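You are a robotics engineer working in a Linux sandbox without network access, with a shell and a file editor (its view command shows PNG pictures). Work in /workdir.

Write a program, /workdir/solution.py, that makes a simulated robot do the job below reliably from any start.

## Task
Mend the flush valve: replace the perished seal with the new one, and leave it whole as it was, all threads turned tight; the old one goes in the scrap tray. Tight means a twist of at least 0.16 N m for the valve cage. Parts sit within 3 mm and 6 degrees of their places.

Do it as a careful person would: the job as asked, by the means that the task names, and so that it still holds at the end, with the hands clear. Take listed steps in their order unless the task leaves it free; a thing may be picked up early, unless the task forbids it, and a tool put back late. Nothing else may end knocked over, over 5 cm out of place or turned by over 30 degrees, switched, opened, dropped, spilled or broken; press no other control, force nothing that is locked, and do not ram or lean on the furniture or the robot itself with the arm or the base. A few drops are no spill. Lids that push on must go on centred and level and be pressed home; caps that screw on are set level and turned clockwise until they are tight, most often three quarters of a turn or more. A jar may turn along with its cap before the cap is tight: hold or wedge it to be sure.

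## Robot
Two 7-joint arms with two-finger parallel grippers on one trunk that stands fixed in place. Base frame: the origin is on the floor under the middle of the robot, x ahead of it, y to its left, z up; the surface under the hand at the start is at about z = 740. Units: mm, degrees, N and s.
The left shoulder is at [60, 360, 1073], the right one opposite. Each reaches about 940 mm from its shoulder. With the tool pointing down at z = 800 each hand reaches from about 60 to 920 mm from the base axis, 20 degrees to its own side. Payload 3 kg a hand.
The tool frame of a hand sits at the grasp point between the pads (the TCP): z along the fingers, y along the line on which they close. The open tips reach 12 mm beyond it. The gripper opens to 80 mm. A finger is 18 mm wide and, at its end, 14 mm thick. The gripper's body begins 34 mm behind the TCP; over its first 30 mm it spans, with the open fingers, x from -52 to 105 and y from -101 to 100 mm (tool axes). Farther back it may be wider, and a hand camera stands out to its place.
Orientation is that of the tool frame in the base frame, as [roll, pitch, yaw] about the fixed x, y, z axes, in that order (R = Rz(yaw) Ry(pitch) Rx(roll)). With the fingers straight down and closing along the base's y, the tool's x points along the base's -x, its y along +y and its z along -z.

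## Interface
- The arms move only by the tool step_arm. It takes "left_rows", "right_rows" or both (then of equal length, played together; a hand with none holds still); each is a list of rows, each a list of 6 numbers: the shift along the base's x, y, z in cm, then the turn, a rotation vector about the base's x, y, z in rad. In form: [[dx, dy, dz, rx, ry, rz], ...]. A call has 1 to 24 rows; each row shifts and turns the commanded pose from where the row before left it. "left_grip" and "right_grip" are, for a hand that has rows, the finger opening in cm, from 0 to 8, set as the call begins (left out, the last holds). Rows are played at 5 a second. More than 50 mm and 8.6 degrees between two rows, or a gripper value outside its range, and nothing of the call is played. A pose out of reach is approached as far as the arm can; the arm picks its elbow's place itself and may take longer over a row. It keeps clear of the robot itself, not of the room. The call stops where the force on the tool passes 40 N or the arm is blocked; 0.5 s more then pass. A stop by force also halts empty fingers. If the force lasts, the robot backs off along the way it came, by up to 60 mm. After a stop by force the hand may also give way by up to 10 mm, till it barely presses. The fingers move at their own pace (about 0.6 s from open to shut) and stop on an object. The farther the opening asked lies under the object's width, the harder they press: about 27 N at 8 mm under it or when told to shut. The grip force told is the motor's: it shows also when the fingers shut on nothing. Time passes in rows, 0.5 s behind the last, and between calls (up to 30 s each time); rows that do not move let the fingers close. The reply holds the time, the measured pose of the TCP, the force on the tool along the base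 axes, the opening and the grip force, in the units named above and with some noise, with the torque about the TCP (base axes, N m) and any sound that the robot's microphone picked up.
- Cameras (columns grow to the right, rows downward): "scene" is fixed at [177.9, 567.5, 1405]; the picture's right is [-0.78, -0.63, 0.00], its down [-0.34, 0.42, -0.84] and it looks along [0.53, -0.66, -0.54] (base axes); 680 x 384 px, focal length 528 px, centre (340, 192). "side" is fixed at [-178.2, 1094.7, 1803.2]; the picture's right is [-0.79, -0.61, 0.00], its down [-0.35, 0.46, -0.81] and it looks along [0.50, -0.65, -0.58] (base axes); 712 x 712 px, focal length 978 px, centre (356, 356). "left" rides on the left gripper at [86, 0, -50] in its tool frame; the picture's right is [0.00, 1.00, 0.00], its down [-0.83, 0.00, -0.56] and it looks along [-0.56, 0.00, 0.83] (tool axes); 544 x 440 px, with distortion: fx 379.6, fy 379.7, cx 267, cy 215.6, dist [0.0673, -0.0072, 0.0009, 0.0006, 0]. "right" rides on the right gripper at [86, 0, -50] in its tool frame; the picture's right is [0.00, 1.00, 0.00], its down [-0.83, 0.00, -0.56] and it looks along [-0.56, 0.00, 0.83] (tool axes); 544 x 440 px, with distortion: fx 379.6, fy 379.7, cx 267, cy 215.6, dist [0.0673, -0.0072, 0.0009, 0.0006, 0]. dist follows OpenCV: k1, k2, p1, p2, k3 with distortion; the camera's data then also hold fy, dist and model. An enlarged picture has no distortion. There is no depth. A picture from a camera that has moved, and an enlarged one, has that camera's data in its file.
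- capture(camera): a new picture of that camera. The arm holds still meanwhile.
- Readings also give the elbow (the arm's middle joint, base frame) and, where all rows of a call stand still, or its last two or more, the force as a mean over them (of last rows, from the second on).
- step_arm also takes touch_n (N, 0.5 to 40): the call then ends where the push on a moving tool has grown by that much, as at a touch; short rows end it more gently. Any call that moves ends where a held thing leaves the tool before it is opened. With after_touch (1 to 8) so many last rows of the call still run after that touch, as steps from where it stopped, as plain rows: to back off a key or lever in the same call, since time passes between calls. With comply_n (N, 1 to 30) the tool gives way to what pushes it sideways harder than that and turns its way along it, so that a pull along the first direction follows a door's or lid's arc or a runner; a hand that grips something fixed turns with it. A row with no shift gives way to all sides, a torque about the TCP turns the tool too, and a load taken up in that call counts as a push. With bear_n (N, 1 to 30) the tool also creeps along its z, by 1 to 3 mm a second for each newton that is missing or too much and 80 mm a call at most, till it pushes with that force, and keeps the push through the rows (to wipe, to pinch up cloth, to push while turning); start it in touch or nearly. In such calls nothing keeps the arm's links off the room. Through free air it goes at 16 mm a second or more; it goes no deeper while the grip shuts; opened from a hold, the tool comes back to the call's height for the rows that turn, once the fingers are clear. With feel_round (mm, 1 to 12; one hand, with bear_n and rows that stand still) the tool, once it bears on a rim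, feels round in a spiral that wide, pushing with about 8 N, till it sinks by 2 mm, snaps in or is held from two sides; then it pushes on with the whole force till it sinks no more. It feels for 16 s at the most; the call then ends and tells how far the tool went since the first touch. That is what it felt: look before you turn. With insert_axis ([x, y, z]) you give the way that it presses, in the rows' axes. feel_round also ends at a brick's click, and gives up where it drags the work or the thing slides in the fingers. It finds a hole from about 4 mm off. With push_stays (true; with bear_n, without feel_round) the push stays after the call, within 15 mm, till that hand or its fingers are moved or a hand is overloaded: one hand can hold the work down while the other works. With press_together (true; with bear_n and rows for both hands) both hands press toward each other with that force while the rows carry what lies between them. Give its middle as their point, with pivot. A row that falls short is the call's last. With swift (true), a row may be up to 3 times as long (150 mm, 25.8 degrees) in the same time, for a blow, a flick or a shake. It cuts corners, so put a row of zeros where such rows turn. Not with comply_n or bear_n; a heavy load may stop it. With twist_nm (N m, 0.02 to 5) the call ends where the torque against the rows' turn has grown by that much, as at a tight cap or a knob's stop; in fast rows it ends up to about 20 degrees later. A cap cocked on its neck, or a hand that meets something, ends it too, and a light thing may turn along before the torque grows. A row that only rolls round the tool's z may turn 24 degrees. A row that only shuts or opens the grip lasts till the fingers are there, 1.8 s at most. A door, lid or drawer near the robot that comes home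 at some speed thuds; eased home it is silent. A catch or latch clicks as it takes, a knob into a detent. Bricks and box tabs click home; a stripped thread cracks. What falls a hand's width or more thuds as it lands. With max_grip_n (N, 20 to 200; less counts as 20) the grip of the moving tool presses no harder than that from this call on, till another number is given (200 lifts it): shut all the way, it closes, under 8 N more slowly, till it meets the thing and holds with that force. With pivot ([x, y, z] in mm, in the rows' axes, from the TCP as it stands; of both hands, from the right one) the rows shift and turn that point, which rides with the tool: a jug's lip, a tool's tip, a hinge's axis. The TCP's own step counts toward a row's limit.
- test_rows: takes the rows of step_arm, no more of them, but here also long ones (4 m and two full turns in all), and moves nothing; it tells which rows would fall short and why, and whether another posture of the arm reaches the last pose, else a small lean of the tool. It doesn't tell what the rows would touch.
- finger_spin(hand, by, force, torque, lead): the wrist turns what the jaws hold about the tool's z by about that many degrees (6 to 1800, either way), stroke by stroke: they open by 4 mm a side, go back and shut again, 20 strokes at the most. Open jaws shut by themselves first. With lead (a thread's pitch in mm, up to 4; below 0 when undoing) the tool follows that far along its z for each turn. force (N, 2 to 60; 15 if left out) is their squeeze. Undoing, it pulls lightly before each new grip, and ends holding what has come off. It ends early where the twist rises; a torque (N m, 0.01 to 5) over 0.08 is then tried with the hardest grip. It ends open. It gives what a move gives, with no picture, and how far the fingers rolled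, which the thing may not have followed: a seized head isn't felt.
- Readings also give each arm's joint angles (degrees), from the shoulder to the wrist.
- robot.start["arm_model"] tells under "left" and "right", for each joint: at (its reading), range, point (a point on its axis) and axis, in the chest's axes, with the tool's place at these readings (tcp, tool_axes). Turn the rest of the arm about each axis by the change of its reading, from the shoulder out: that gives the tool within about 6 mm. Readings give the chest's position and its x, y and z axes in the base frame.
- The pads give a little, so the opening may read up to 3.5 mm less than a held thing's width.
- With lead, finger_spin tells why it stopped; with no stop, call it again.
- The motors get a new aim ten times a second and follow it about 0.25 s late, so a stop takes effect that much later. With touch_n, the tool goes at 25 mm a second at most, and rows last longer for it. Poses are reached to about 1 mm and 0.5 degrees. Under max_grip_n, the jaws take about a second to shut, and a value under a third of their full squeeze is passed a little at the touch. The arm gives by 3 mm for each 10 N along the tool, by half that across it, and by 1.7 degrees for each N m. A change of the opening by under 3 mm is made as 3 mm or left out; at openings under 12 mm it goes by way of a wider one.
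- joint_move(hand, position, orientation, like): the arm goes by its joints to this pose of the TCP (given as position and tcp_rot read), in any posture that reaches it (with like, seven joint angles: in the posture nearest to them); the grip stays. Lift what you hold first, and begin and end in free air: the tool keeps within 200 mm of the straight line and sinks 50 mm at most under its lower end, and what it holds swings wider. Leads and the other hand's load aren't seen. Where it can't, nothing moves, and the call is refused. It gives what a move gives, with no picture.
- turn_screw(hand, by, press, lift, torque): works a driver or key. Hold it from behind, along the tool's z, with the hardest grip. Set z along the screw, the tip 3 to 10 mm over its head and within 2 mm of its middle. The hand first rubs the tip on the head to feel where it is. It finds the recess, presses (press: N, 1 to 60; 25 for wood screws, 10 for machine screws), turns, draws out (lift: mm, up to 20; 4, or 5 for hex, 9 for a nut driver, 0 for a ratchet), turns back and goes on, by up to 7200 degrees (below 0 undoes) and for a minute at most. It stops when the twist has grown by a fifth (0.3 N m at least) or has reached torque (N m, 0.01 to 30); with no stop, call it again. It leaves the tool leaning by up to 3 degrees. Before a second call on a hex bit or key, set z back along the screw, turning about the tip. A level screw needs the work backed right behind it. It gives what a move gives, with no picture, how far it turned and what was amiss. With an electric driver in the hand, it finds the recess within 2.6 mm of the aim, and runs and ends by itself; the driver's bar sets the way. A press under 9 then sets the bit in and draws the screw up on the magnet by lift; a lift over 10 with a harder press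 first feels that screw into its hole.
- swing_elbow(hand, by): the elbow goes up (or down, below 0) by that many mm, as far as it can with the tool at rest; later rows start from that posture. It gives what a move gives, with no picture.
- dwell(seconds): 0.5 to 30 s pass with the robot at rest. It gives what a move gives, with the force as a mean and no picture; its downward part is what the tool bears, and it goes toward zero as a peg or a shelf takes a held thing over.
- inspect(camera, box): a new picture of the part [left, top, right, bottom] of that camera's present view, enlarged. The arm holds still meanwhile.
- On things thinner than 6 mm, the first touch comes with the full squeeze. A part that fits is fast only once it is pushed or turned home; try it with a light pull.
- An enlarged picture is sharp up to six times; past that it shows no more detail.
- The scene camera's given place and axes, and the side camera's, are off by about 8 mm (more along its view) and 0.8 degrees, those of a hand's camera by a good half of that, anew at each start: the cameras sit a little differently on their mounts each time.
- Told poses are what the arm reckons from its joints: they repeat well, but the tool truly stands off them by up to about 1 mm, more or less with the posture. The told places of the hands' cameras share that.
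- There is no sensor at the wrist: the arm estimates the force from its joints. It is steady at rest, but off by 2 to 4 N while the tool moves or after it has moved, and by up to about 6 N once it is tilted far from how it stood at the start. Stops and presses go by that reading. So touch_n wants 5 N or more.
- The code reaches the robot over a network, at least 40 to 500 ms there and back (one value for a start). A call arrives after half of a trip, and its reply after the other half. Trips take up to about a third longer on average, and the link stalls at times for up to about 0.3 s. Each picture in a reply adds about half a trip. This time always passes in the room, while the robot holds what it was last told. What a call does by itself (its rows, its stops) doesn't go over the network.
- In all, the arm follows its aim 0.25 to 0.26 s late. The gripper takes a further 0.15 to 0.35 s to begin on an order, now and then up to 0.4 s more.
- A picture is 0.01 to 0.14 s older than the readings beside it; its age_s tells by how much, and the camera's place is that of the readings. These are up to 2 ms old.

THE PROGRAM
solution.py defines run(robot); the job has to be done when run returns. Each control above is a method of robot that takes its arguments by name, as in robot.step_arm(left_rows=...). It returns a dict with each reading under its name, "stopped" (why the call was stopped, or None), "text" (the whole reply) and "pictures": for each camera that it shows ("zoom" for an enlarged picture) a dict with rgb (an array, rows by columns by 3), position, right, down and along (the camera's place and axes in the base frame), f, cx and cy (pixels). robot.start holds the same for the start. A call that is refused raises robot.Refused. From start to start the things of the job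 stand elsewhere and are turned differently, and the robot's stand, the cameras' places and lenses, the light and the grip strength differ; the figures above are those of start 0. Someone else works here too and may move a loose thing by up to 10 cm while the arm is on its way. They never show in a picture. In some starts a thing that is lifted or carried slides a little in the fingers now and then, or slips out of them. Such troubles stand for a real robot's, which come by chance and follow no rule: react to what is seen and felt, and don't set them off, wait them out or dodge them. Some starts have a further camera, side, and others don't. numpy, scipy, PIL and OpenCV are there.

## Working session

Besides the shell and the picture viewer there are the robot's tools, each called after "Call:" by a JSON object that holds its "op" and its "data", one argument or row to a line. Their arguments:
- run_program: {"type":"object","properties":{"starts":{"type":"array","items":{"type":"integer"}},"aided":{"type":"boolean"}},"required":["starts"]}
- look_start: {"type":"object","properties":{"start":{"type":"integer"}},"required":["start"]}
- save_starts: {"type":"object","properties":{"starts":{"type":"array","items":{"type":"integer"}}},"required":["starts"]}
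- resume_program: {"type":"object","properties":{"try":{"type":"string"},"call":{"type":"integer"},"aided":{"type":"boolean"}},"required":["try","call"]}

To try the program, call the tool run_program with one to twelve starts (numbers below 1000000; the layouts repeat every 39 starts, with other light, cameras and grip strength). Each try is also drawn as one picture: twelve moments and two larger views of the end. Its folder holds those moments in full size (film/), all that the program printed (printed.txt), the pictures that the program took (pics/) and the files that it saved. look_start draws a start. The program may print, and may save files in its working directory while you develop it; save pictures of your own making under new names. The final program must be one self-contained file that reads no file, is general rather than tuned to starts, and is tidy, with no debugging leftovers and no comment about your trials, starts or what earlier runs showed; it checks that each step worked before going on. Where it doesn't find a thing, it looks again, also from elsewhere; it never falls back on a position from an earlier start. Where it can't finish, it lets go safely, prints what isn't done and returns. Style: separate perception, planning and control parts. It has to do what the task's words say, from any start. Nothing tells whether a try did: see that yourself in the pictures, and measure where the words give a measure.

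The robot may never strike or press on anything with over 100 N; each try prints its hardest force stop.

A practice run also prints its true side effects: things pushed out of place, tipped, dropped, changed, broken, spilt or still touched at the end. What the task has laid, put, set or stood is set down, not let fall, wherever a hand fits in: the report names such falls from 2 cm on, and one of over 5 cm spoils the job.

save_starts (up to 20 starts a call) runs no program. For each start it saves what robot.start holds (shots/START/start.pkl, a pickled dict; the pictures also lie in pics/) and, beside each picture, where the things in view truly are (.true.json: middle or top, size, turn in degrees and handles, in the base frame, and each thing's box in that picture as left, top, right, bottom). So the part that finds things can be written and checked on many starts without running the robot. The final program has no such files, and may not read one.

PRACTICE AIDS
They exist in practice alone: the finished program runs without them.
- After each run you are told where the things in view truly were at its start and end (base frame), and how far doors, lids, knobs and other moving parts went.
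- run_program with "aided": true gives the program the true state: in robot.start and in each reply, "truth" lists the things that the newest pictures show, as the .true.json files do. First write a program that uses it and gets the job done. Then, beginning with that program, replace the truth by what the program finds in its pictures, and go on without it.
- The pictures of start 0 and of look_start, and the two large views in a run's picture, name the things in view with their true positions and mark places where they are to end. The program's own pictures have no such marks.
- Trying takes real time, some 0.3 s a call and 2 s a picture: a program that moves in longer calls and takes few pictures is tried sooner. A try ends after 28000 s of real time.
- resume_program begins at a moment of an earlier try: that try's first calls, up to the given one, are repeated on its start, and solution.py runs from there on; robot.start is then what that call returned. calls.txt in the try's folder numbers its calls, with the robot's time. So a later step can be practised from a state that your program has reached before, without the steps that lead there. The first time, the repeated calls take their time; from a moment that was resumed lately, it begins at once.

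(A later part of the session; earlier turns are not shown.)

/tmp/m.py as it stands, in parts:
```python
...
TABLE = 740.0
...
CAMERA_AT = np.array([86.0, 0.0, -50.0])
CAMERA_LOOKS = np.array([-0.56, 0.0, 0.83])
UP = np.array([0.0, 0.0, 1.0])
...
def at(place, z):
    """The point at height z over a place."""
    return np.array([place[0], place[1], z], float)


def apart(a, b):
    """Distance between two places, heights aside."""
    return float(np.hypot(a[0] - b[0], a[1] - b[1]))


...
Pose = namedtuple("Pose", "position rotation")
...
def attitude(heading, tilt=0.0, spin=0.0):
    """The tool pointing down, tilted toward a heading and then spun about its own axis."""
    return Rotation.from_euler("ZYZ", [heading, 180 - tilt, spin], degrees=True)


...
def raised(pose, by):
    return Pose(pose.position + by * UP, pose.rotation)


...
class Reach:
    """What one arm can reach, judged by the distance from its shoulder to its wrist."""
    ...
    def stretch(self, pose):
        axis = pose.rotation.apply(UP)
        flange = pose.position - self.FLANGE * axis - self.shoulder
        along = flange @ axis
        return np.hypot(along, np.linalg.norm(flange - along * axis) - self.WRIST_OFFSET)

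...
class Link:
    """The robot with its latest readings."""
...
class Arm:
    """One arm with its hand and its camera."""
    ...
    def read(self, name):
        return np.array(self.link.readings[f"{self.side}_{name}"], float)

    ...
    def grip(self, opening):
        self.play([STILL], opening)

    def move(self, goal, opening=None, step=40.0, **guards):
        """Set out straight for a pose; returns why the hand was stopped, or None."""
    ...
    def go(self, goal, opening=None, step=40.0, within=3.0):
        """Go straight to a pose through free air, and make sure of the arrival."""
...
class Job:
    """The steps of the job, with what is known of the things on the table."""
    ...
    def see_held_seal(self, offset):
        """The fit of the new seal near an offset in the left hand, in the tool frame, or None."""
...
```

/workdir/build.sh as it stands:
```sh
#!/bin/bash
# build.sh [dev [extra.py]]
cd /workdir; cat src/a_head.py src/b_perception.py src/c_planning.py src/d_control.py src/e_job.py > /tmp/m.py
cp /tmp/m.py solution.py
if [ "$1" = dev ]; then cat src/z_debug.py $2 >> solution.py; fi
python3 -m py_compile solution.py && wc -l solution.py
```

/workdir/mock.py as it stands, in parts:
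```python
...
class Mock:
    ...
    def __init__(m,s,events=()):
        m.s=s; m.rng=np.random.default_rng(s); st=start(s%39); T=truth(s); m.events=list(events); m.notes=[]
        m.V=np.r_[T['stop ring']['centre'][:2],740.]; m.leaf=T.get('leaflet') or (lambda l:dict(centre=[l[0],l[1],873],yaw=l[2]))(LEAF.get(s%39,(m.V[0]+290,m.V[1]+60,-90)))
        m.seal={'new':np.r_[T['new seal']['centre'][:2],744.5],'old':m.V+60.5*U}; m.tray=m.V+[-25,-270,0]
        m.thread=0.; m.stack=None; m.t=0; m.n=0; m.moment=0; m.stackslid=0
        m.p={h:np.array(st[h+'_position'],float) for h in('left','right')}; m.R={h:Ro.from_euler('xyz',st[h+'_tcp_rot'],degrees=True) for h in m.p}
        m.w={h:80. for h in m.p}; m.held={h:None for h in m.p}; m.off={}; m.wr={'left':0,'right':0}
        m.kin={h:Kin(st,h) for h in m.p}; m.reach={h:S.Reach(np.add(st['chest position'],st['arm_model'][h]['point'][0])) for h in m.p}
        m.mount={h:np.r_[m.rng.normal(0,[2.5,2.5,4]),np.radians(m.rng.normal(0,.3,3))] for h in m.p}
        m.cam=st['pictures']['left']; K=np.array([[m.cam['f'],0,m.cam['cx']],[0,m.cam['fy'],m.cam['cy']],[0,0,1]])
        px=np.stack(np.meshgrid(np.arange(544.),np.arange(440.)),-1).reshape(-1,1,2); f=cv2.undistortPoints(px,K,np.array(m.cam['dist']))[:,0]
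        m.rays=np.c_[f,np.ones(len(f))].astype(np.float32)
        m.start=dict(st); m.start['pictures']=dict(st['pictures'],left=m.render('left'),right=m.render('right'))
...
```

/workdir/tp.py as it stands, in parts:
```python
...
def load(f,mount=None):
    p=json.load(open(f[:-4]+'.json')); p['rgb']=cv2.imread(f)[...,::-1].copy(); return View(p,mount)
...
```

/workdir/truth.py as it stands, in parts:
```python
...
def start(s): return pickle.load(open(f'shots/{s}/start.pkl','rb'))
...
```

View /tmp/a.png

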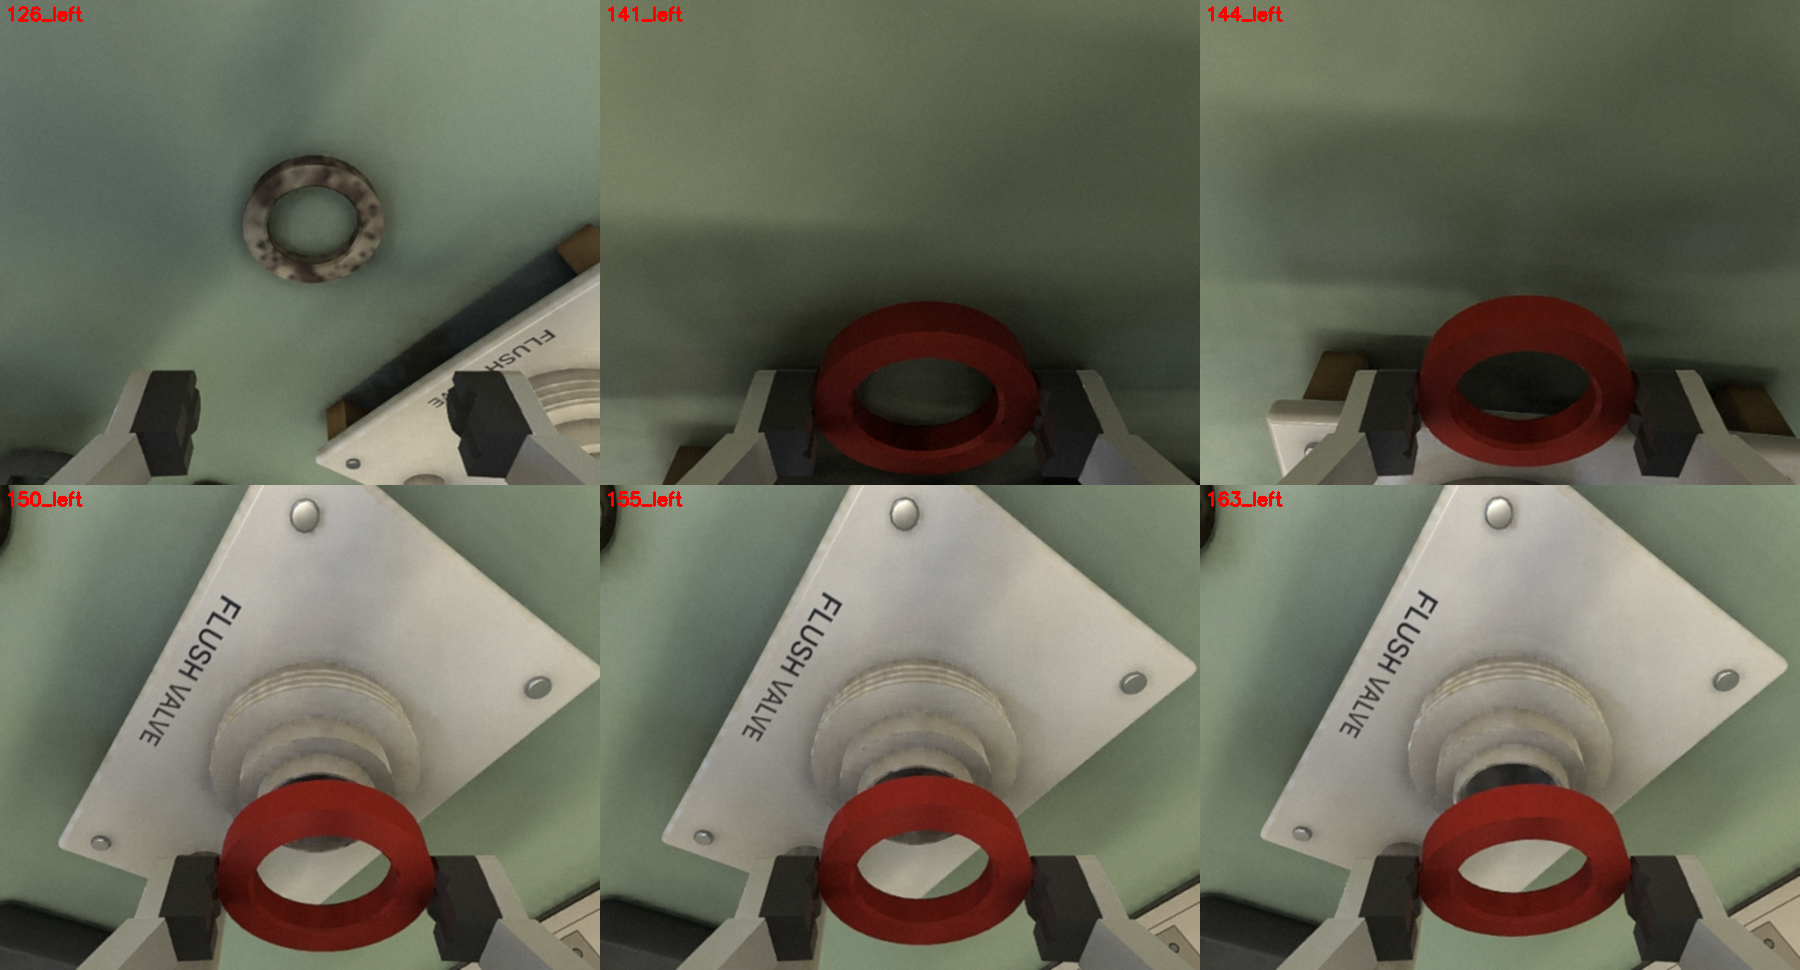

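```bash
cd /workdir && for r in 009 010 011 012 013; do echo "## $r"; ls runs/${r}_start0 | tr '\n' ' '; wc -l runs/${r}_start0/printed.txt; done; cut -c1-210 runs/012_start0/printed.txt | head -70
```

```text
## 009
calls.txt film film.png pics printed.txt solution.py 15 runs/009_start0/printed.txt
## 010
calls.txt film film.png pics printed.txt solution.py 32 runs/010_start0/printed.txt
## 011
calls.txt film film.png pics printed.txt solution.py 26 runs/011_start0/printed.txt
## 012
calls.txt film film.png pics printed.txt solution.py 46 runs/012_start0/printed.txt
## 013
calls.txt film film.png pics printed.txt solution.py 17 runs/013_start0/printed.txt
[1]  t=190.3 r p=[537.9, 47.7, 900.2] yd=-29.7 tl=0.1 F=[0.5, -3.4, -0.6] M=[0.48, -0.01, 0.04] w=63.9 g=0.0  newseal[538,46,744]y26t0
[2]  t=191.5 r p=[537.9, 47.5, 819.3] yd=-29.7 tl=0.1 F=[-0.8, -0.1, -0.2] M=[0.09, -0.08, 0.01] w=63.9 g=0.0  newseal[538,46,744]y26t0
   truth: new seal [538.0, 46.0, 744.0] y26.0 t0
[4]  t=194.1 r p=[537.7, 47.4, 754.0] yd=-29.7 tl=0.1 F=[0.5, -1.6, 0.9] M=[0.25, -0.02, 0.13] w=72.0 g=0.1  newseal[538,46,744]y26t0
[6]  t=196.1 r p=[537.8, 47.3, 754.2] yd=-29.7 tl=0.1 F=[0.3, -1.4, 1.7] M=[0.2, -0.03, 0.14] w=53.4 g=0.6  newseal[538,47,745]y25t0
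[7]  t=198.3 r p=[537.7, 47.0, 860.6] yd=-29.6 tl=0.1 F=[-0.1, -1.2, -1.9] M=[0.23, 0.06, 0.07] w=53.1 g=0.5  newseal[538,47,850]y25t0
   truth: new seal [538.0, 47.0, 850.0] y25.0 t0
[9]  t=200.8 r p=[649.5, 41.2, 860.5] yd=-89.7 tl=0.2 F=[0.2, -2.2, -0.2] M=[0.35, -0.04, 0.17] w=53.1 g=0.9  newseal[649,41,849]y-35t0
[10]  t=202.4 r p=[708.8, -18.2, 860.9] yd=-89.6 tl=0.2 F=[0.5, -0.8, -0.1] M=[0.12, -0.01, 0.11] w=53.1 g=0.5  newseal[709,-19,850]y-35t0
   truth: new seal [709.0, -19.0, 850.0] y-35.0 t0
[12] [0, 0] t=204.0 r p=[709.6, -18.8, 822.7] yd=-89.6 tl=0.1 F=[-0.3, -2.3, 1.0] M=[0.36, 0.06, 0.18] w=53.4 g=0.9  newseal[709,-19,812]y-35t0
[13]  t=205.8 r p=[709.9, -18.9, 811.3] yd=-89.6 tl=0.2 F=[-1.2, -2.7, 2.4] M=[0.37, -0.19, 0.14] w=54.5 g=3.8  newseal[710,-20,801]y-35t0
[14]  t=207.0 r p=[709.8, -19.0, 810.2] yd=-89.6 tl=0.2 F=[-0.8, -1.8, 1.3] M=[0.3, -0.16, 0.11] w=65.8 g=0.1  newseal[710,-20,800]y-35t0
[15]  t=207.8 r p=[709.8, -19.0, 810.4] yd=-89.6 tl=0.2 F=[-0.8, -1.8, 1.2] M=[0.29, -0.16, 0.1] w=65.8 g=0.1  newseal[710,-20,800]y-35t0
[17]  t=209.8 r p=[709.8, -19.0, 810.3] yd=-89.6 tl=0.2 F=[-0.8, -1.7, 1.2] M=[0.28, -0.16, 0.11] w=55.4 g=7.4  newseal[710,-20,801]y-35t0
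[18]  t=210.8 r p=[709.2, -18.1, 822.2] yd=-89.6 tl=0.2 F=[0.2, -1.7, -2.0] M=[0.35, 0.01, 0.0] w=52.9 g=0.2 stopped in row 4 (right hand): the held thing left the tool; the commanded pose is now the measured o
[19]  t=211.8 r p=[710.0, -19.7, 829.8] yd=-90.1 tl=0.2 F=[1.1, -0.9, -2.2] M=[0.2, 0.13, 0.02] w=52.9 g=0.7  newseal[710,-20,818]y-35t0
[20] [1.5, 0] t=212.6 r p=[711.3, -20.0, 821.9] yd=-90.1 tl=0.1 F=[0.5, -1.2, 0.1] M=[0.23, -0.03, 0.07] w=52.9 g=0.4  newseal[711,-21,810]y-35t0
[21]  t=214.2 r p=[711.1, -19.8, 816.8] yd=-90.1 tl=0.2 F=[0.5, -2.5, 0.4] M=[0.34, 0.05, -0.04] w=53.1 g=0.9 stopped in row 5 (right hand): the force on the tool changed by as much as was asked; the commanded 
[22]  t=215.4 r p=[711.6, -20.5, 817.1] yd=-90.1 tl=0.2 F=[-0.7, -0.7, -0.2] M=[0.15, -0.12, -0.05] w=66.0 g=0.1  newseal[710,-20,800]y-35t0
[23]  t=216.8 r p=[710.3, -19.5, 810.3] yd=-90.1 tl=0.2 F=[0.2, -1.7, 0.9] M=[0.25, -0.03, -0.04] w=66.0 g=0.0  newseal[710,-20,800]y-35t0
[25]  t=218.8 r p=[710.6, -19.9, 810.3] yd=-90.1 tl=0.4 F=[0.7, -1.2, 0.5] M=[0.2, 0.04, 0.01] w=55.4 g=8.0  newseal[710,-20,801]y-35t0
[26]  t=219.9 r p=[710.3, -19.4, 822.5] yd=-90.1 tl=0.4 F=[-0.3, -2.8, -1.5] M=[0.42, -0.02, -0.07] w=52.7 g=0.9 stopped in row 4 (right hand): the held thing left the tool; the commanded pose is now the measur
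[27]  t=220.9 r p=[710.4, -19.7, 830.3] yd=-90.1 tl=0.2 F=[0.6, -0.8, -1.2] M=[0.19, 0.02, -0.02] w=52.7 g=0.5  newseal[710,-20,818]y-35t2
[28] [0, 1.5] t=221.8 r p=[709.7, -18.5, 821.6] yd=-90.1 tl=0.2 F=[-0.4, -1.9, 0.4] M=[0.36, -0.01, 0.11] w=52.7 g=0.9  newseal[709,-19,810]y-35t2
[29]  t=224.2 r p=[710.1, -18.7, 812.4] yd=-90.1 tl=0.2 F=[0.2, -1.8, 1.8] M=[0.25, 0.04, 0.11] w=55.2 g=7.6 stopped in row 7 (right hand): the force on the tool changed by as much as was asked; the commanded p
[30]  t=225.2 r p=[710.2, -18.7, 812.4] yd=-90.1 tl=0.2 F=[0.4, -1.7, 1.7] M=[0.26, 0.04, 0.11] w=66.2 g=0.1  newseal[710,-19,800]y-35t0
[31]  t=226.2 r p=[710.4, -20.2, 810.0] yd=-90.1 tl=0.3 F=[-1.2, -1.5, 1.3] M=[0.3, -0.18, 0.17] w=66.2 g=0.1  newseal[710,-19,800]y-35t0
[33]  t=228.2 r p=[710.4, -20.2, 809.9] yd=-90.1 tl=0.3 F=[-1.2, -1.5, 1.3] M=[0.3, -0.18, 0.17] w=55.4 g=8.6  newseal[710,-19,801]y-35t0
[34]  t=229.1 r p=[709.8, -20.0, 821.1] yd=-90.1 tl=0.3 F=[0.1, -2.0, -2.8] M=[0.21, 0.03, 0.02] w=52.9 g=0.9 stopped in row 3 (right hand): the held thing left the tool; the commanded pose is now the measured 
[35]  t=230.1 r p=[709.6, -19.6, 829.6] yd=-90.1 tl=0.3 F=[0.1, -1.3, -2.7] M=[0.26, -0.04, 0.11] w=52.9 g=0.9  newseal[709,-19,818]y-35t0
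solution.py:12: RuntimeWarning: invalid value encountered in arccos
  p,R=s.pose(h); M=R.as_matrix(); hd=np.degrees(np.arctan2(-M[0,1],M[1,1])); tl=np.degrees(np.arccos(-M[2,2]))
[36] [3, 0] t=230.9 r p=[713.0, -20.6, 821.6] yd=-90.2 tl=nan F=[0.9, -1.3, 0.6] M=[0.23, 0.06, 0.1] w=52.9 g=0.3  newseal[713,-20,810]y-35t0
[37]  t=232.6 r p=[713.2, -19.9, 816.4] yd=-90.2 tl=0.1 F=[-1.8, -0.7, 1.6] M=[0.23, -0.25, 0.09] w=52.9 g=0.5 stopped in row 5 (right hand): the force on the tool changed by as much as was asked; the commanded
[38]  t=233.8 r p=[713.3, -19.8, 817.4] yd=-90.2 tl=0.1 F=[-0.2, -0.7, 0.0] M=[0.18, -0.08, 0.12] w=65.8 g=0.1  newseal[738,-6,793]y-114t45
[39]  t=235.2 r p=[710.3, -20.0, 810.8] yd=-89.7 tl=0.0 F=[1.6, -2.1, 0.6] M=[0.41, -0.01, 0.01] w=66.0 g=0.1  newseal[739,-8,794]y-117t48
[41]  t=237.2 r p=[710.3, -20.0, 810.8] yd=-89.7 tl=0.0 F=[-0.2, -0.8, -0.2] M=[0.27, -0.08, 0.02] w=52.9 g=0.2  newseal[745,-15,793]y-140t46
[42]  t=239.0 r p=[709.8, -19.7, 830.7] yd=-89.7 tl=0.0 F=[1.0, -1.4, -2.3] M=[0.24, 0.05, 0.06] w=52.9 g=0.1  newseal[745,-15,793]y-140t46
[43] [0, 3] t=239.8 r p=[709.7, -17.1, 821.9] yd=-89.7 tl=0.0 F=[-0.2, -1.7, 1.1] M=[0.35, -0.16, 0.12] w=52.9 g=0.0  newseal[744,-13,792]y-134t43
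[44]  t=241.9 r p=[710.0, -17.4, 810.4] yd=-89.7 tl=0.0 F=[0.1, -1.1, 1.6] M=[0.22, 0.03, 0.06] w=52.9 g=0.0  newseal[744,-14,792]y-137t43
[45]  t=243.1 r p=[710.0, -17.4, 810.5] yd=-89.7 tl=0.0 F=[0.1, -1.2, 1.6] M=[0.22, 0.02, 0.06] w=66.0 g=0.1  newseal[744,-14,792]y-137t43
[46]  t=244.1 r p=[709.9, -19.6, 810.4] yd=-89.7 tl=0.1 F=[1.1, -0.8, 0.5] M=[0.19, 0.12, 0.08] w=66.0 g=0.1  newseal[744,-14,792]y-137t43
[48]  t=246.1 r p=[709.9, -19.5, 810.5] yd=-89.7 tl=0.1 F=[1.2, -0.6, 0.4] M=[0.17, 0.12, 0.08] w=52.9 g=0.0  newseal[745,-15,793]y-141t45
[49]  t=247.7 r p=[709.8, -19.8, 830.7] yd=-89.6 tl=0.1 F=[0.8, -1.6, -1.6] M=[0.27, 0.08, 0.05] w=52.9 g=0.1  newseal[745,-15,793]y-141t45
   truth: new seal [745.0, -15.0, 793.0] y-141.0 t45
```

```bash
cd /workdir && sed -n 125,160p runs/018_start60/calls.txt | cut -c1-200
```

```text
125 214.2 s dwell
126 214.3 s capture
127 215.6 s step_arm
128 216.4 s step_arm
129 217.2 s step_arm
130 219.0 s step_arm
131 220.5 s step_arm
132 221.6 s dwell
133 221.8 s capture
134 224.4 s step_arm
135 225.2 s step_arm
136 226.7 s step_arm
137 227.9 s step_arm
138 229.5 s step_arm
139 230.7 s dwell
140 230.8 s capture
141 232.3 s step_arm
142 233.5 s dwell
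143 233.6 s capture
144 235.6 s step_arm
145 236.8 s dwell
146 236.9 s capture
147 238.4 s step_arm
148 239.5 s dwell
149 239.7 s capture
150 241.4 s step_arm
151 242.6 s dwell
152 242.8 s capture
153 243.8 s step_arm
154 245.2 s step_arm
155 246.1 s step_arm
156 247.0 s step_arm
157 248.1 s step_arm
158 249.2 s step_arm
159 250.8 s step_arm
160 252.5 s step_arm
```

```bash
cd /workdir && grep -m2 -o "stopped in row.*commanded pose now li.*" runs/018_start60/log.txt | cut -c1-200; grep -m3 -o "the force on the tool changed[^|]*" runs/012_start0/printed.txt | cut -c1-300; python3 - <<'E'
import pickle,json
s=pickle.load(open('shots/21/start.pkl','rb'))
print(s.keys())
open('/tmp/model.py','w').write('MODEL='+repr(json.loads(json.dumps({k:s[k] for k in ('arm_model','chest position')},default=lambda a:a.tolist())))+'\n')
E
wc -c /tmp/model.py; python3 - <<'E'
import cv2
im=cv2.imread('/workdir/runs/018_start60/pics/126_left.png')[310:440,90:240]
im2=cv2.imread('/workdir/runs/018_start60/pics/144_left.png')[310:440,110:260]
import numpy as np
o=np.hstack([cv2.resize(np.clip(i*2.0,0,255).astype('uint8'),None,fx=5,fy=5,interpolation=cv2.INTER_CUBIC) for i in (im,im2)])
cv2.imwrite('/tmp/a.png',o)
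E
```

```text
stopped in row 6 (left hand): the force on the tool changed by as much as was asked; the commanded pose now li newseal[660,130,803]y-141t0
stopped in row 6 (left hand): the force on the tool changed by as much as was asked; the commanded pose now li newseal[661,129,806]y-141t7
the force on the tool changed by as much as was asked; the commanded pose now lies on the row's line, as far along as the tool got newseal[711,-21,804]y-36t4
the force on the tool changed by as much as was asked; the commanded pose now lies on the row's line, as far along as the tool got newseal[710,-19,801]y-35t1
the force on the tool changed by as much as was asked; the commanded pose now lies on the row's line, as far along as the tool got newseal[713,-19,806]y-35t3
dict_keys(['stopped', 'text', 'time', 'left_position', 'left_tcp_rot', 'left_force', 'left_moment', 'left_width', 'left_grasp_force', 'left_joint angles', 'left_elbow', 'right_position', 'right_tcp_rot', 'right_force', 'right_moment', 'right_width', 'right_grasp_force', 'right_joint angles', 'right_elbow', 'chest position', 'chest axes', 'pictures', 'arm_model'])
1506 /tmp/model.py
```

View /tmp/a.png

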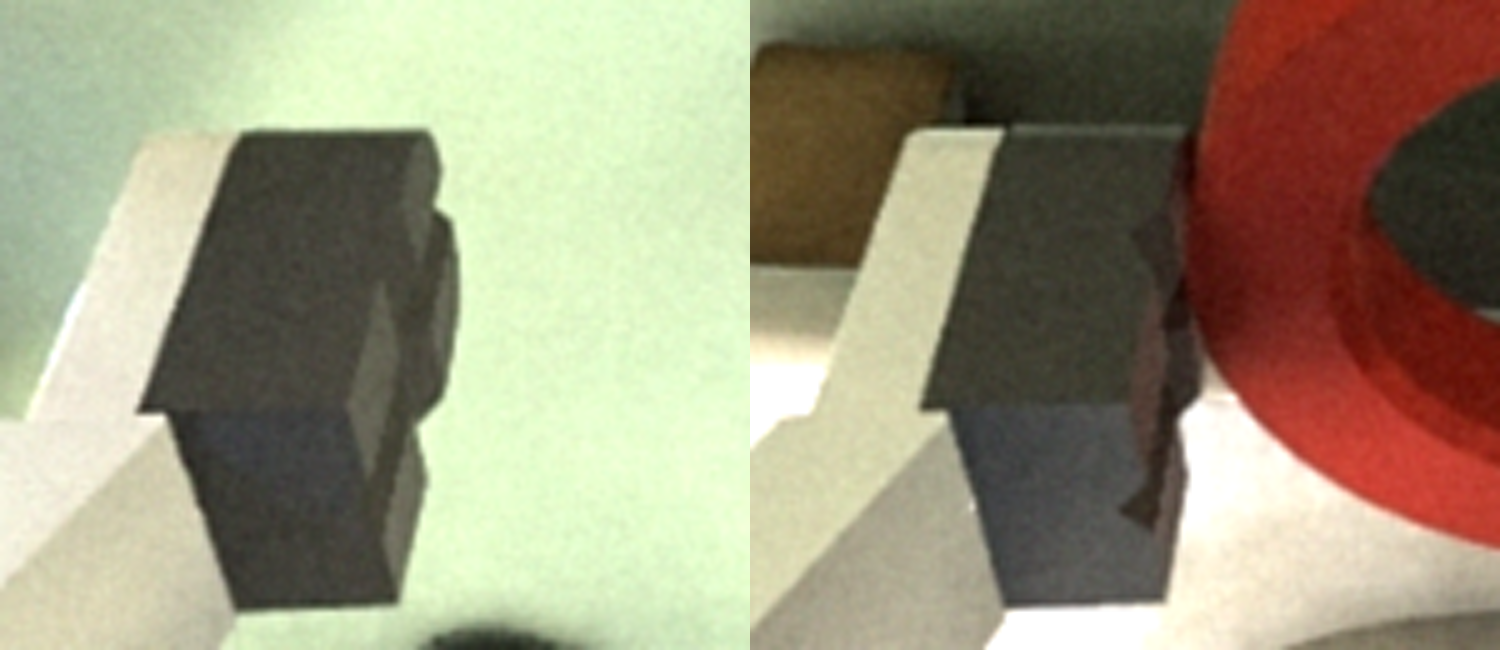

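```bash
cd /workdir && mkdir -p exp && cp /tmp/model.py exp/model.py && cat > exp/e1_body.py <<'E'
def dev_run(robot):
    link = Link(robot); link.readings = {**MODEL, **link.readings}
    arm = Arm(link, 'left')
    def T(name='new seal'):
        t = link.readings.get('truth') or []
        if isinstance(t, dict): t = t.get('things', [])
        return next((np.array(x['centre'], float) for x in t if x['name'] == name), None)
    R = arm.pose.rotation
    arm.mount[:] = [-6.83, -0.84, -7.66, *np.radians([-0.1, -0.23, 0.16])]
    job = Job.__new__(Job); job.left = arm
    c = np.array([517.16, 247.81, 744.5])
    def pick(z, w):
        arm.go(Pose(at(c, z), R), opening=66, step=10, within=0.4)
        pose = arm.pose
        off = pose.rotation.inv().apply(c - pose.position) * [1, 0, 1]
        arm.grip(w)
        a = job.see_held_seal(off)
        arm.go(raised(arm.pose, 35), step=8, within=6)
        b = job.see_held_seal(off)
        print('pick', z, w, 'z', round(pose.position[2], 1), 'w', arm.width, arm.read('grasp_force'), None if a is None else a.centre, None if b is None else b.centre, T())
        return b
    for z, w in ((754.1, 52), (752.3, 52), (752.3, 51), (753.5, 51), (752.3, 50), (752.3, 53), (754.1, 52), (752.3, 52)):
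        b = pick(z, w)
        if T()[2] > 760:
            arm.move(Pose(at(c, 744.5 + b.centre[2] + 0.3), R), step=8)
        arm.grip(66)
    seat = np.array([660.38, 129.22, 800.5]); Rs = attitude(-56)
    b = pick(752.3, 52)
    arm.go(Pose(at(c, 835), R)); arm.go(Pose(at(seat, 835), Rs))
    for dx, dy, w in ((0, 0, 51), (1, 0, 52), (0, 1, 51), (-1, 0, 52), (0, -1, 51), (0, 2, 52), (-1.5, 0, 51), (2, 0, 52), (0, 0, 52)):
        b = job.see_held_seal(b.centre * [1, 0, 1])
        off = b.centre * [1, 0, 1]
        down = Pose(seat + Rs.apply([dx, dy, 0]) - Rs.apply(off), Rs)
        arm.go(raised(down, 10), step=6, within=0.5)
        stop = arm.move(down, step=2, touch_n=6)
        print('seat', dx, dy, 'off', off, 'height', round(arm.pose.position[2] - down.position[2], 1), 'w', arm.width, arm.read('grasp_force'), bool(stop), T())
        arm.grip(62)
        print('   released', T())
        if apart(T(), seat) > 5: break
        arm.go(Pose(seat + 8 * UP, Rs), step=6, within=0.5)
        arm.grip(w)
        arm.go(Pose(seat + 32 * UP, Rs), step=6)
E
cat exp/model.py exp/e1_body.py > exp/e1.py && ./build.sh dev exp/e1.py
```

```text
1420 solution.py
```

Call:
{"op": "resume_program", "data": {
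  "try": "018_start60",
  "call": 146,
  "aided": true
}}

```text
start 60: the program ran to its end; ended at 459 s after 216 calls; force stops 0; side effects: fv seal is still touched; fv tube is still touched; picture: runs/019_start60/film.png
truly, at the start (base frame, mm): new seal middle [750.0, 131.0, 744.0], turned 101.0 degrees; lift tube middle [660.0, 130.0, 856.0], turned -90.0 degrees; stop ring middle [660.0, 130.0, 874.0], turned -90.0 degrees; flush button middle [660.0, 130.0, 916.0], turned -90.0 degrees; valve cage middle [660.0, 130.0, 819.0], turned -90.0 degrees; perished seal middle [660.0, 130.0, 800.0], turned -90.0 degrees; scrap tray top [635.0, -140.0, 744.0], turned -90.0 degrees; scrap tray middle [635.0, -140.0, 752.0], turned -90.0 degrees; tool box lid middle [1004.0, -320.0, 907.0], turned to -0.0 degrees (shut 0.0, open 105.0)
truly, at the end (base frame, mm): new seal middle [659.0, 130.0, 822.0], turned -157.0 degrees; lift tube middle [510.0, -140.0, 837.0], turned -106.0 degrees; stop ring middle [510.0, -140.0, 842.0], turned 101.0 degrees; flush button middle [511.0, -139.0, 897.0], turned -106.0 degrees; valve cage middle [510.0, -139.0, 787.0], turned 102.0 degrees; perished seal middle [515.0, 130.0, 744.0], turned -86.0 degrees; scrap tray top [635.0, -140.0, 744.0], turned -90.0 degrees; scrap tray middle [635.0, -140.0, 752.0], turned -90.0 degrees; leaflet middle [953.0, 150.0, 873.0], turned -88.0 degrees
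truly, parts that move: tool box lid turns from 0 (shut) to 105 (open) degrees: -0 at the start, -0 to -0 on the way, -0 at the end
pick 754.1 52 z 754.1 w 51.6 1.3 [0.41 0.02 9.89] [ 0.08  0.06 10.77] [517. 250. 778.]
pick 752.3 52 z 752.5 w 51.8 1.2 [ 0.19 -0.06  8.54] [0.19 0.09 9.77] [517. 250. 777.]
pick 752.3 51 z 752.2 w 51.1 0.9 [0.23 0.07 8.27] [-0.07 -0.01  9.43] [516. 249. 778.]
pick 753.5 51 z 752.7 w 51.4 0.7 [-0.08  0.37  8.93] [-0.15  0.16  8.76] [516. 249. 779.]
pick 752.3 50 z 752.4 w 49.7 1.5 [0.68 0.11 7.58] [0.02 0.08 8.29] [516. 249. 778.]
pick 752.3 53 z 752.3 w 52.9 1.0 [0.4  0.12 7.95] [ 0.58  0.08 11.15] [516. 249. 776.]
pick 754.1 52 z 753.8 w 52.1 1.4 [0.28 0.1  9.74] [ 0.13  0.1  10.59] [516. 249. 778.]
pick 752.3 52 z 752.5 w 52.2 0.4 [-0.42 -0.03  7.88] [-0.48  0.06 10.99] [516. 248. 776.]
pick 752.3 52 z 752.4 w 51.8 0.9 [-0.38  0.02  7.93] [-0.65 -0.04  9.97] [517. 249. 777.]
seat 0 0 off [-0.82  0.   10.51] height 0.4 w 54.2 10.1 False [660. 130. 802.]
   released [660. 130. 800.]
seat 1 0 off [-0.88  0.   10.73] height 2.4 w 51.6 4.2 True [659. 131. 804.]
   released [660. 130. 800.]
seat 0 1 off [-0.66 -0.   11.8 ] height 3.6 w 51.8 0.9 True [661. 130. 806.]
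   released [660. 130. 800.]
seat -1 0 off [-1.09 -0.   12.12] height -0.1 w 53.4 9.6 False [661. 129. 801.]
   released [660. 129. 800.]
seat 0 -1 off [-1.    0.   10.43] height -0.2 w 53.8 8.7 False [659. 130. 801.]
   released [659. 130. 800.]
seat 0 2 off [-0.99 -0.   11.83] height 1.2 w 50.9 1.6 False [660. 132. 805.]
   released [659. 130. 800.]
seat -1.5 0 off [-0.89  0.   11.6 ] height 2.7 w 52.1 1.6 True [660. 130. 804.]
   released [660. 130. 800.]
seat 2 0 off [-0.66  0.   12.28] height 1.1 w 53.8 22.8 True [660. 131. 804.]
   released [660. 130. 800.]
seat 0 0 off [-0.84 -0.   10.4 ] height 0.3 w 53.0 3.7 False [661. 130. 803.]
   released [661. 130. 800.]
```

```bash
cd /workdir && grep -n "g66.0\|g5[0-3].0" runs/019_start60/log.txt | head -12 | sed 's/ q=\[[^]]*\]//' | cut -c1-150; cat > /tmp/t1.py <<'E'
import sys; sys.path.insert(0,'/tmp')
from m import *
L=Reach(np.array([60,360,1073.]))
for V in ((810,130),(810,-70),(760,-70),(610,-70),(610,130)):
    out=[]
    for h,t,d in ((-70,25,320),(-92,25,320),(-88,25,320),(-92,35,300),(-88,40,280)):
        R=attitude(h,t); eye=at(V,TABLE+125)-d*R.apply(CAMERA_LOOKS); p=Pose(eye-R.apply(CAMERA_AT),R)
        out.append((h,t,round(L.stretch(p)),(p.position-at(V,0)).round()))
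    print(V,out)
E
python3 /tmp/t1.py; python3 - <<'E'
import json,glob,collections
c=collections.Counter()
for i in range(39):
    t=json.load(open(sorted(glob.glob(f'/workdir/shots/{i}/pics/*scene*.true.json'))[0]))
    t=t.get('things',t) if isinstance(t,dict) else t
    v=[x for x in t if x['name'] in('valve cage','stop ring','flush button')]
    if v: print(i,v[0]['centre'][:2],end='; ')
E
```

```text
1:[1] 238.4 step l n1 g66.0 p=[516.7,247.8,754.1] h=-43.6 tl=0.2 F=[-1.2,0.7,0.2] Mz=-0.1 w=66.2/0.0  newseal[516,249,744]y-133t0 liftube[511,-140,837
2:[2] 239.2 step l n1 g66.0 p=[517.5,248.3,753.9] h=-43.6 tl=0.2 F=[-1.6,0.6,0.4] Mz=-0.1 w=66.2/0.1  
3:[3] 240.1 step l n1 g66.0 p=[517.0,246.9,754.1] h=-43.6 tl=0.2 F=[-1.2,0.3,0.6] Mz=-0.01 w=66.2/0.1  
4:[4] 240.9 step l n1 g66.0 p=[517.4,248.3,754.1] h=-43.6 tl=0.2 F=[-1.1,-0.4,0.2] Mz=-0.06 w=66.2/0.1  
5:[5] 242.4 step l n1 g52.0 p=[517.4,248.3,754.4] h=-43.6 tl=0.2 F=[-1.3,-0.8,0.5] Mz=-0.07 w=50.2/1.6  newseal[517,249,745]y-133t0
12:[12] 249.7 step l n1 g66.0 p=[516.8,247.9,756.1] h=-43.6 tl=0.2 F=[-0.2,0.7,-0.1] Mz=-0.05 w=65.6/0.0  newseal[516,249,744]y-133t0
13:[13] 250.5 step l n1 g66.0 p=[516.7,247.7,752.5] h=-43.6 tl=0.1 F=[-0.3,0.8,0.9] Mz=-0.04 w=65.6/0.0  
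14:[14] 251.3 step l n1 g66.0 p=[518.1,247.4,752.3] h=-43.6 tl=0.2 F=[-1.3,0.4,1.1] Mz=-0.14 w=65.6/0.0  
15:[15] 252.2 step l n1 g66.0 p=[516.6,247.7,752.2] h=-43.6 tl=0.2 F=[-0.8,0.1,0.3] Mz=-0.17 w=65.6/0.0  
16:[16] 253.1 step l n1 g66.0 p=[517.7,248.4,752.5] h=-43.6 tl=0.2 F=[-0.9,0.0,-0.1] Mz=-0.2 w=65.6/0.0  
17:[17] 254.1 step l n1 g52.0 p=[517.6,248.3,752.7] h=-43.6 tl=0.2 F=[-1.2,-0.2,0.8] Mz=-0.21 w=52.1/1.6  newseal[516,250,745]y-133t0
24:[24] 261.6 step l n1 g66.0 p=[517.3,247.6,755.2] h=-43.6 tl=0.2 F=[-0.8,1.1,1.7] Mz=-0.16 w=65.9/0.0  newseal[516,249,744]y-133t0
(810, 130) [(-70, 25, 586, array([ -60.,  165., 1021.])), (-92, 25, 686, array([   6.,  175., 1021.])), (-88, 25, 667, array([  -6.,  175., 1021.])), (-92, 35, 681, array([  6., 181., 981.])), (-88, 40, 657, array([ -6., 171., 959.]))]
(810, -70) [(-70, 25, 610, array([ -60.,  165., 1021.])), (-92, 25, 701, array([   6.,  175., 1021.])), (-88, 25, 684, array([  -6.,  175., 1021.])), (-92, 35, 687, array([  6., 181., 981.])), (-88, 40, 664, array([ -6., 171., 959.]))]
(760, -70) [(-70, 25, 563, array([ -60.,  165., 1021.])), (-92, 25, 653, array([   6.,  175., 1021.])), (-88, 25, 636, array([  -6.,  175., 1021.])), (-92, 35, 638, array([  6., 181., 981.])), (-88, 40, 615, array([ -6., 171., 959.]))]
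(610, -70) [(-70, 25, 425, array([ -60.,  165., 1021.])), (-92, 25, 512, array([   6.,  175., 1021.])), (-88, 25, 494, array([  -6.,  175., 1021.])), (-92, 35, 493, array([  6., 181., 981.])), (-88, 40, 468, array([ -6., 171., 959.]))]
(610, 130) [(-70, 25, 393, array([ -60.,  165., 1021.])), (-92, 25, 492, array([   6.,  175., 1021.])), (-88, 25, 473, array([  -6.,  175., 1021.])), (-92, 35, 484, array([  6., 181., 981.])), (-88, 40, 459, array([ -6., 171., 959.]))]
0 [710.0, -20.0]; 1 [660.0, 130.0]; 2 [710.0, 30.0]; 3 [610.0, 30.0]; 4 [660.0, 130.0]; 5 [760.0, -20.0]; 6 [710.0, 80.0]; 7 [760.0, -70.0]; 8 [710.0, 30.0]; 9 [610.0, 80.0]; 10 [710.0, 80.0]; 11 [660.0, 80.0]; 12 [810.0, 130.0]; 13 [760.0, 80.0]; 14 [660.0, 130.0]; 15 [760.0, 30.0]; 16 [660.0, 30.0]; 17 [760.0, 30.0]; 18 [660.0, 30.0]; 19 [610.0, 80.0]; 20 [760.0, 80.0]; 21 [660.0, 130.0]; 22 [610.0, 80.0]; 23 [610.0, -20.0]; 24 [610.0, -20.0]; 25 [660.0, -20.0]; 26 [660.0, 80.0]; 27 [710.0, 80.0]; 28 [760.0, 80.0]; 29 [760.0, -20.0]; 30 [810.0, 130.0]; 31 [610.0, -20.0]; 32 [660.0, 30.0]; 33 [660.0, -70.0]; 34 [760.0, 30.0]; 35 [710.0, -20.0]; 36 [710.0, 80.0]; 37 [760.0, 80.0]; 38 [660.0, 80.0]; 
```

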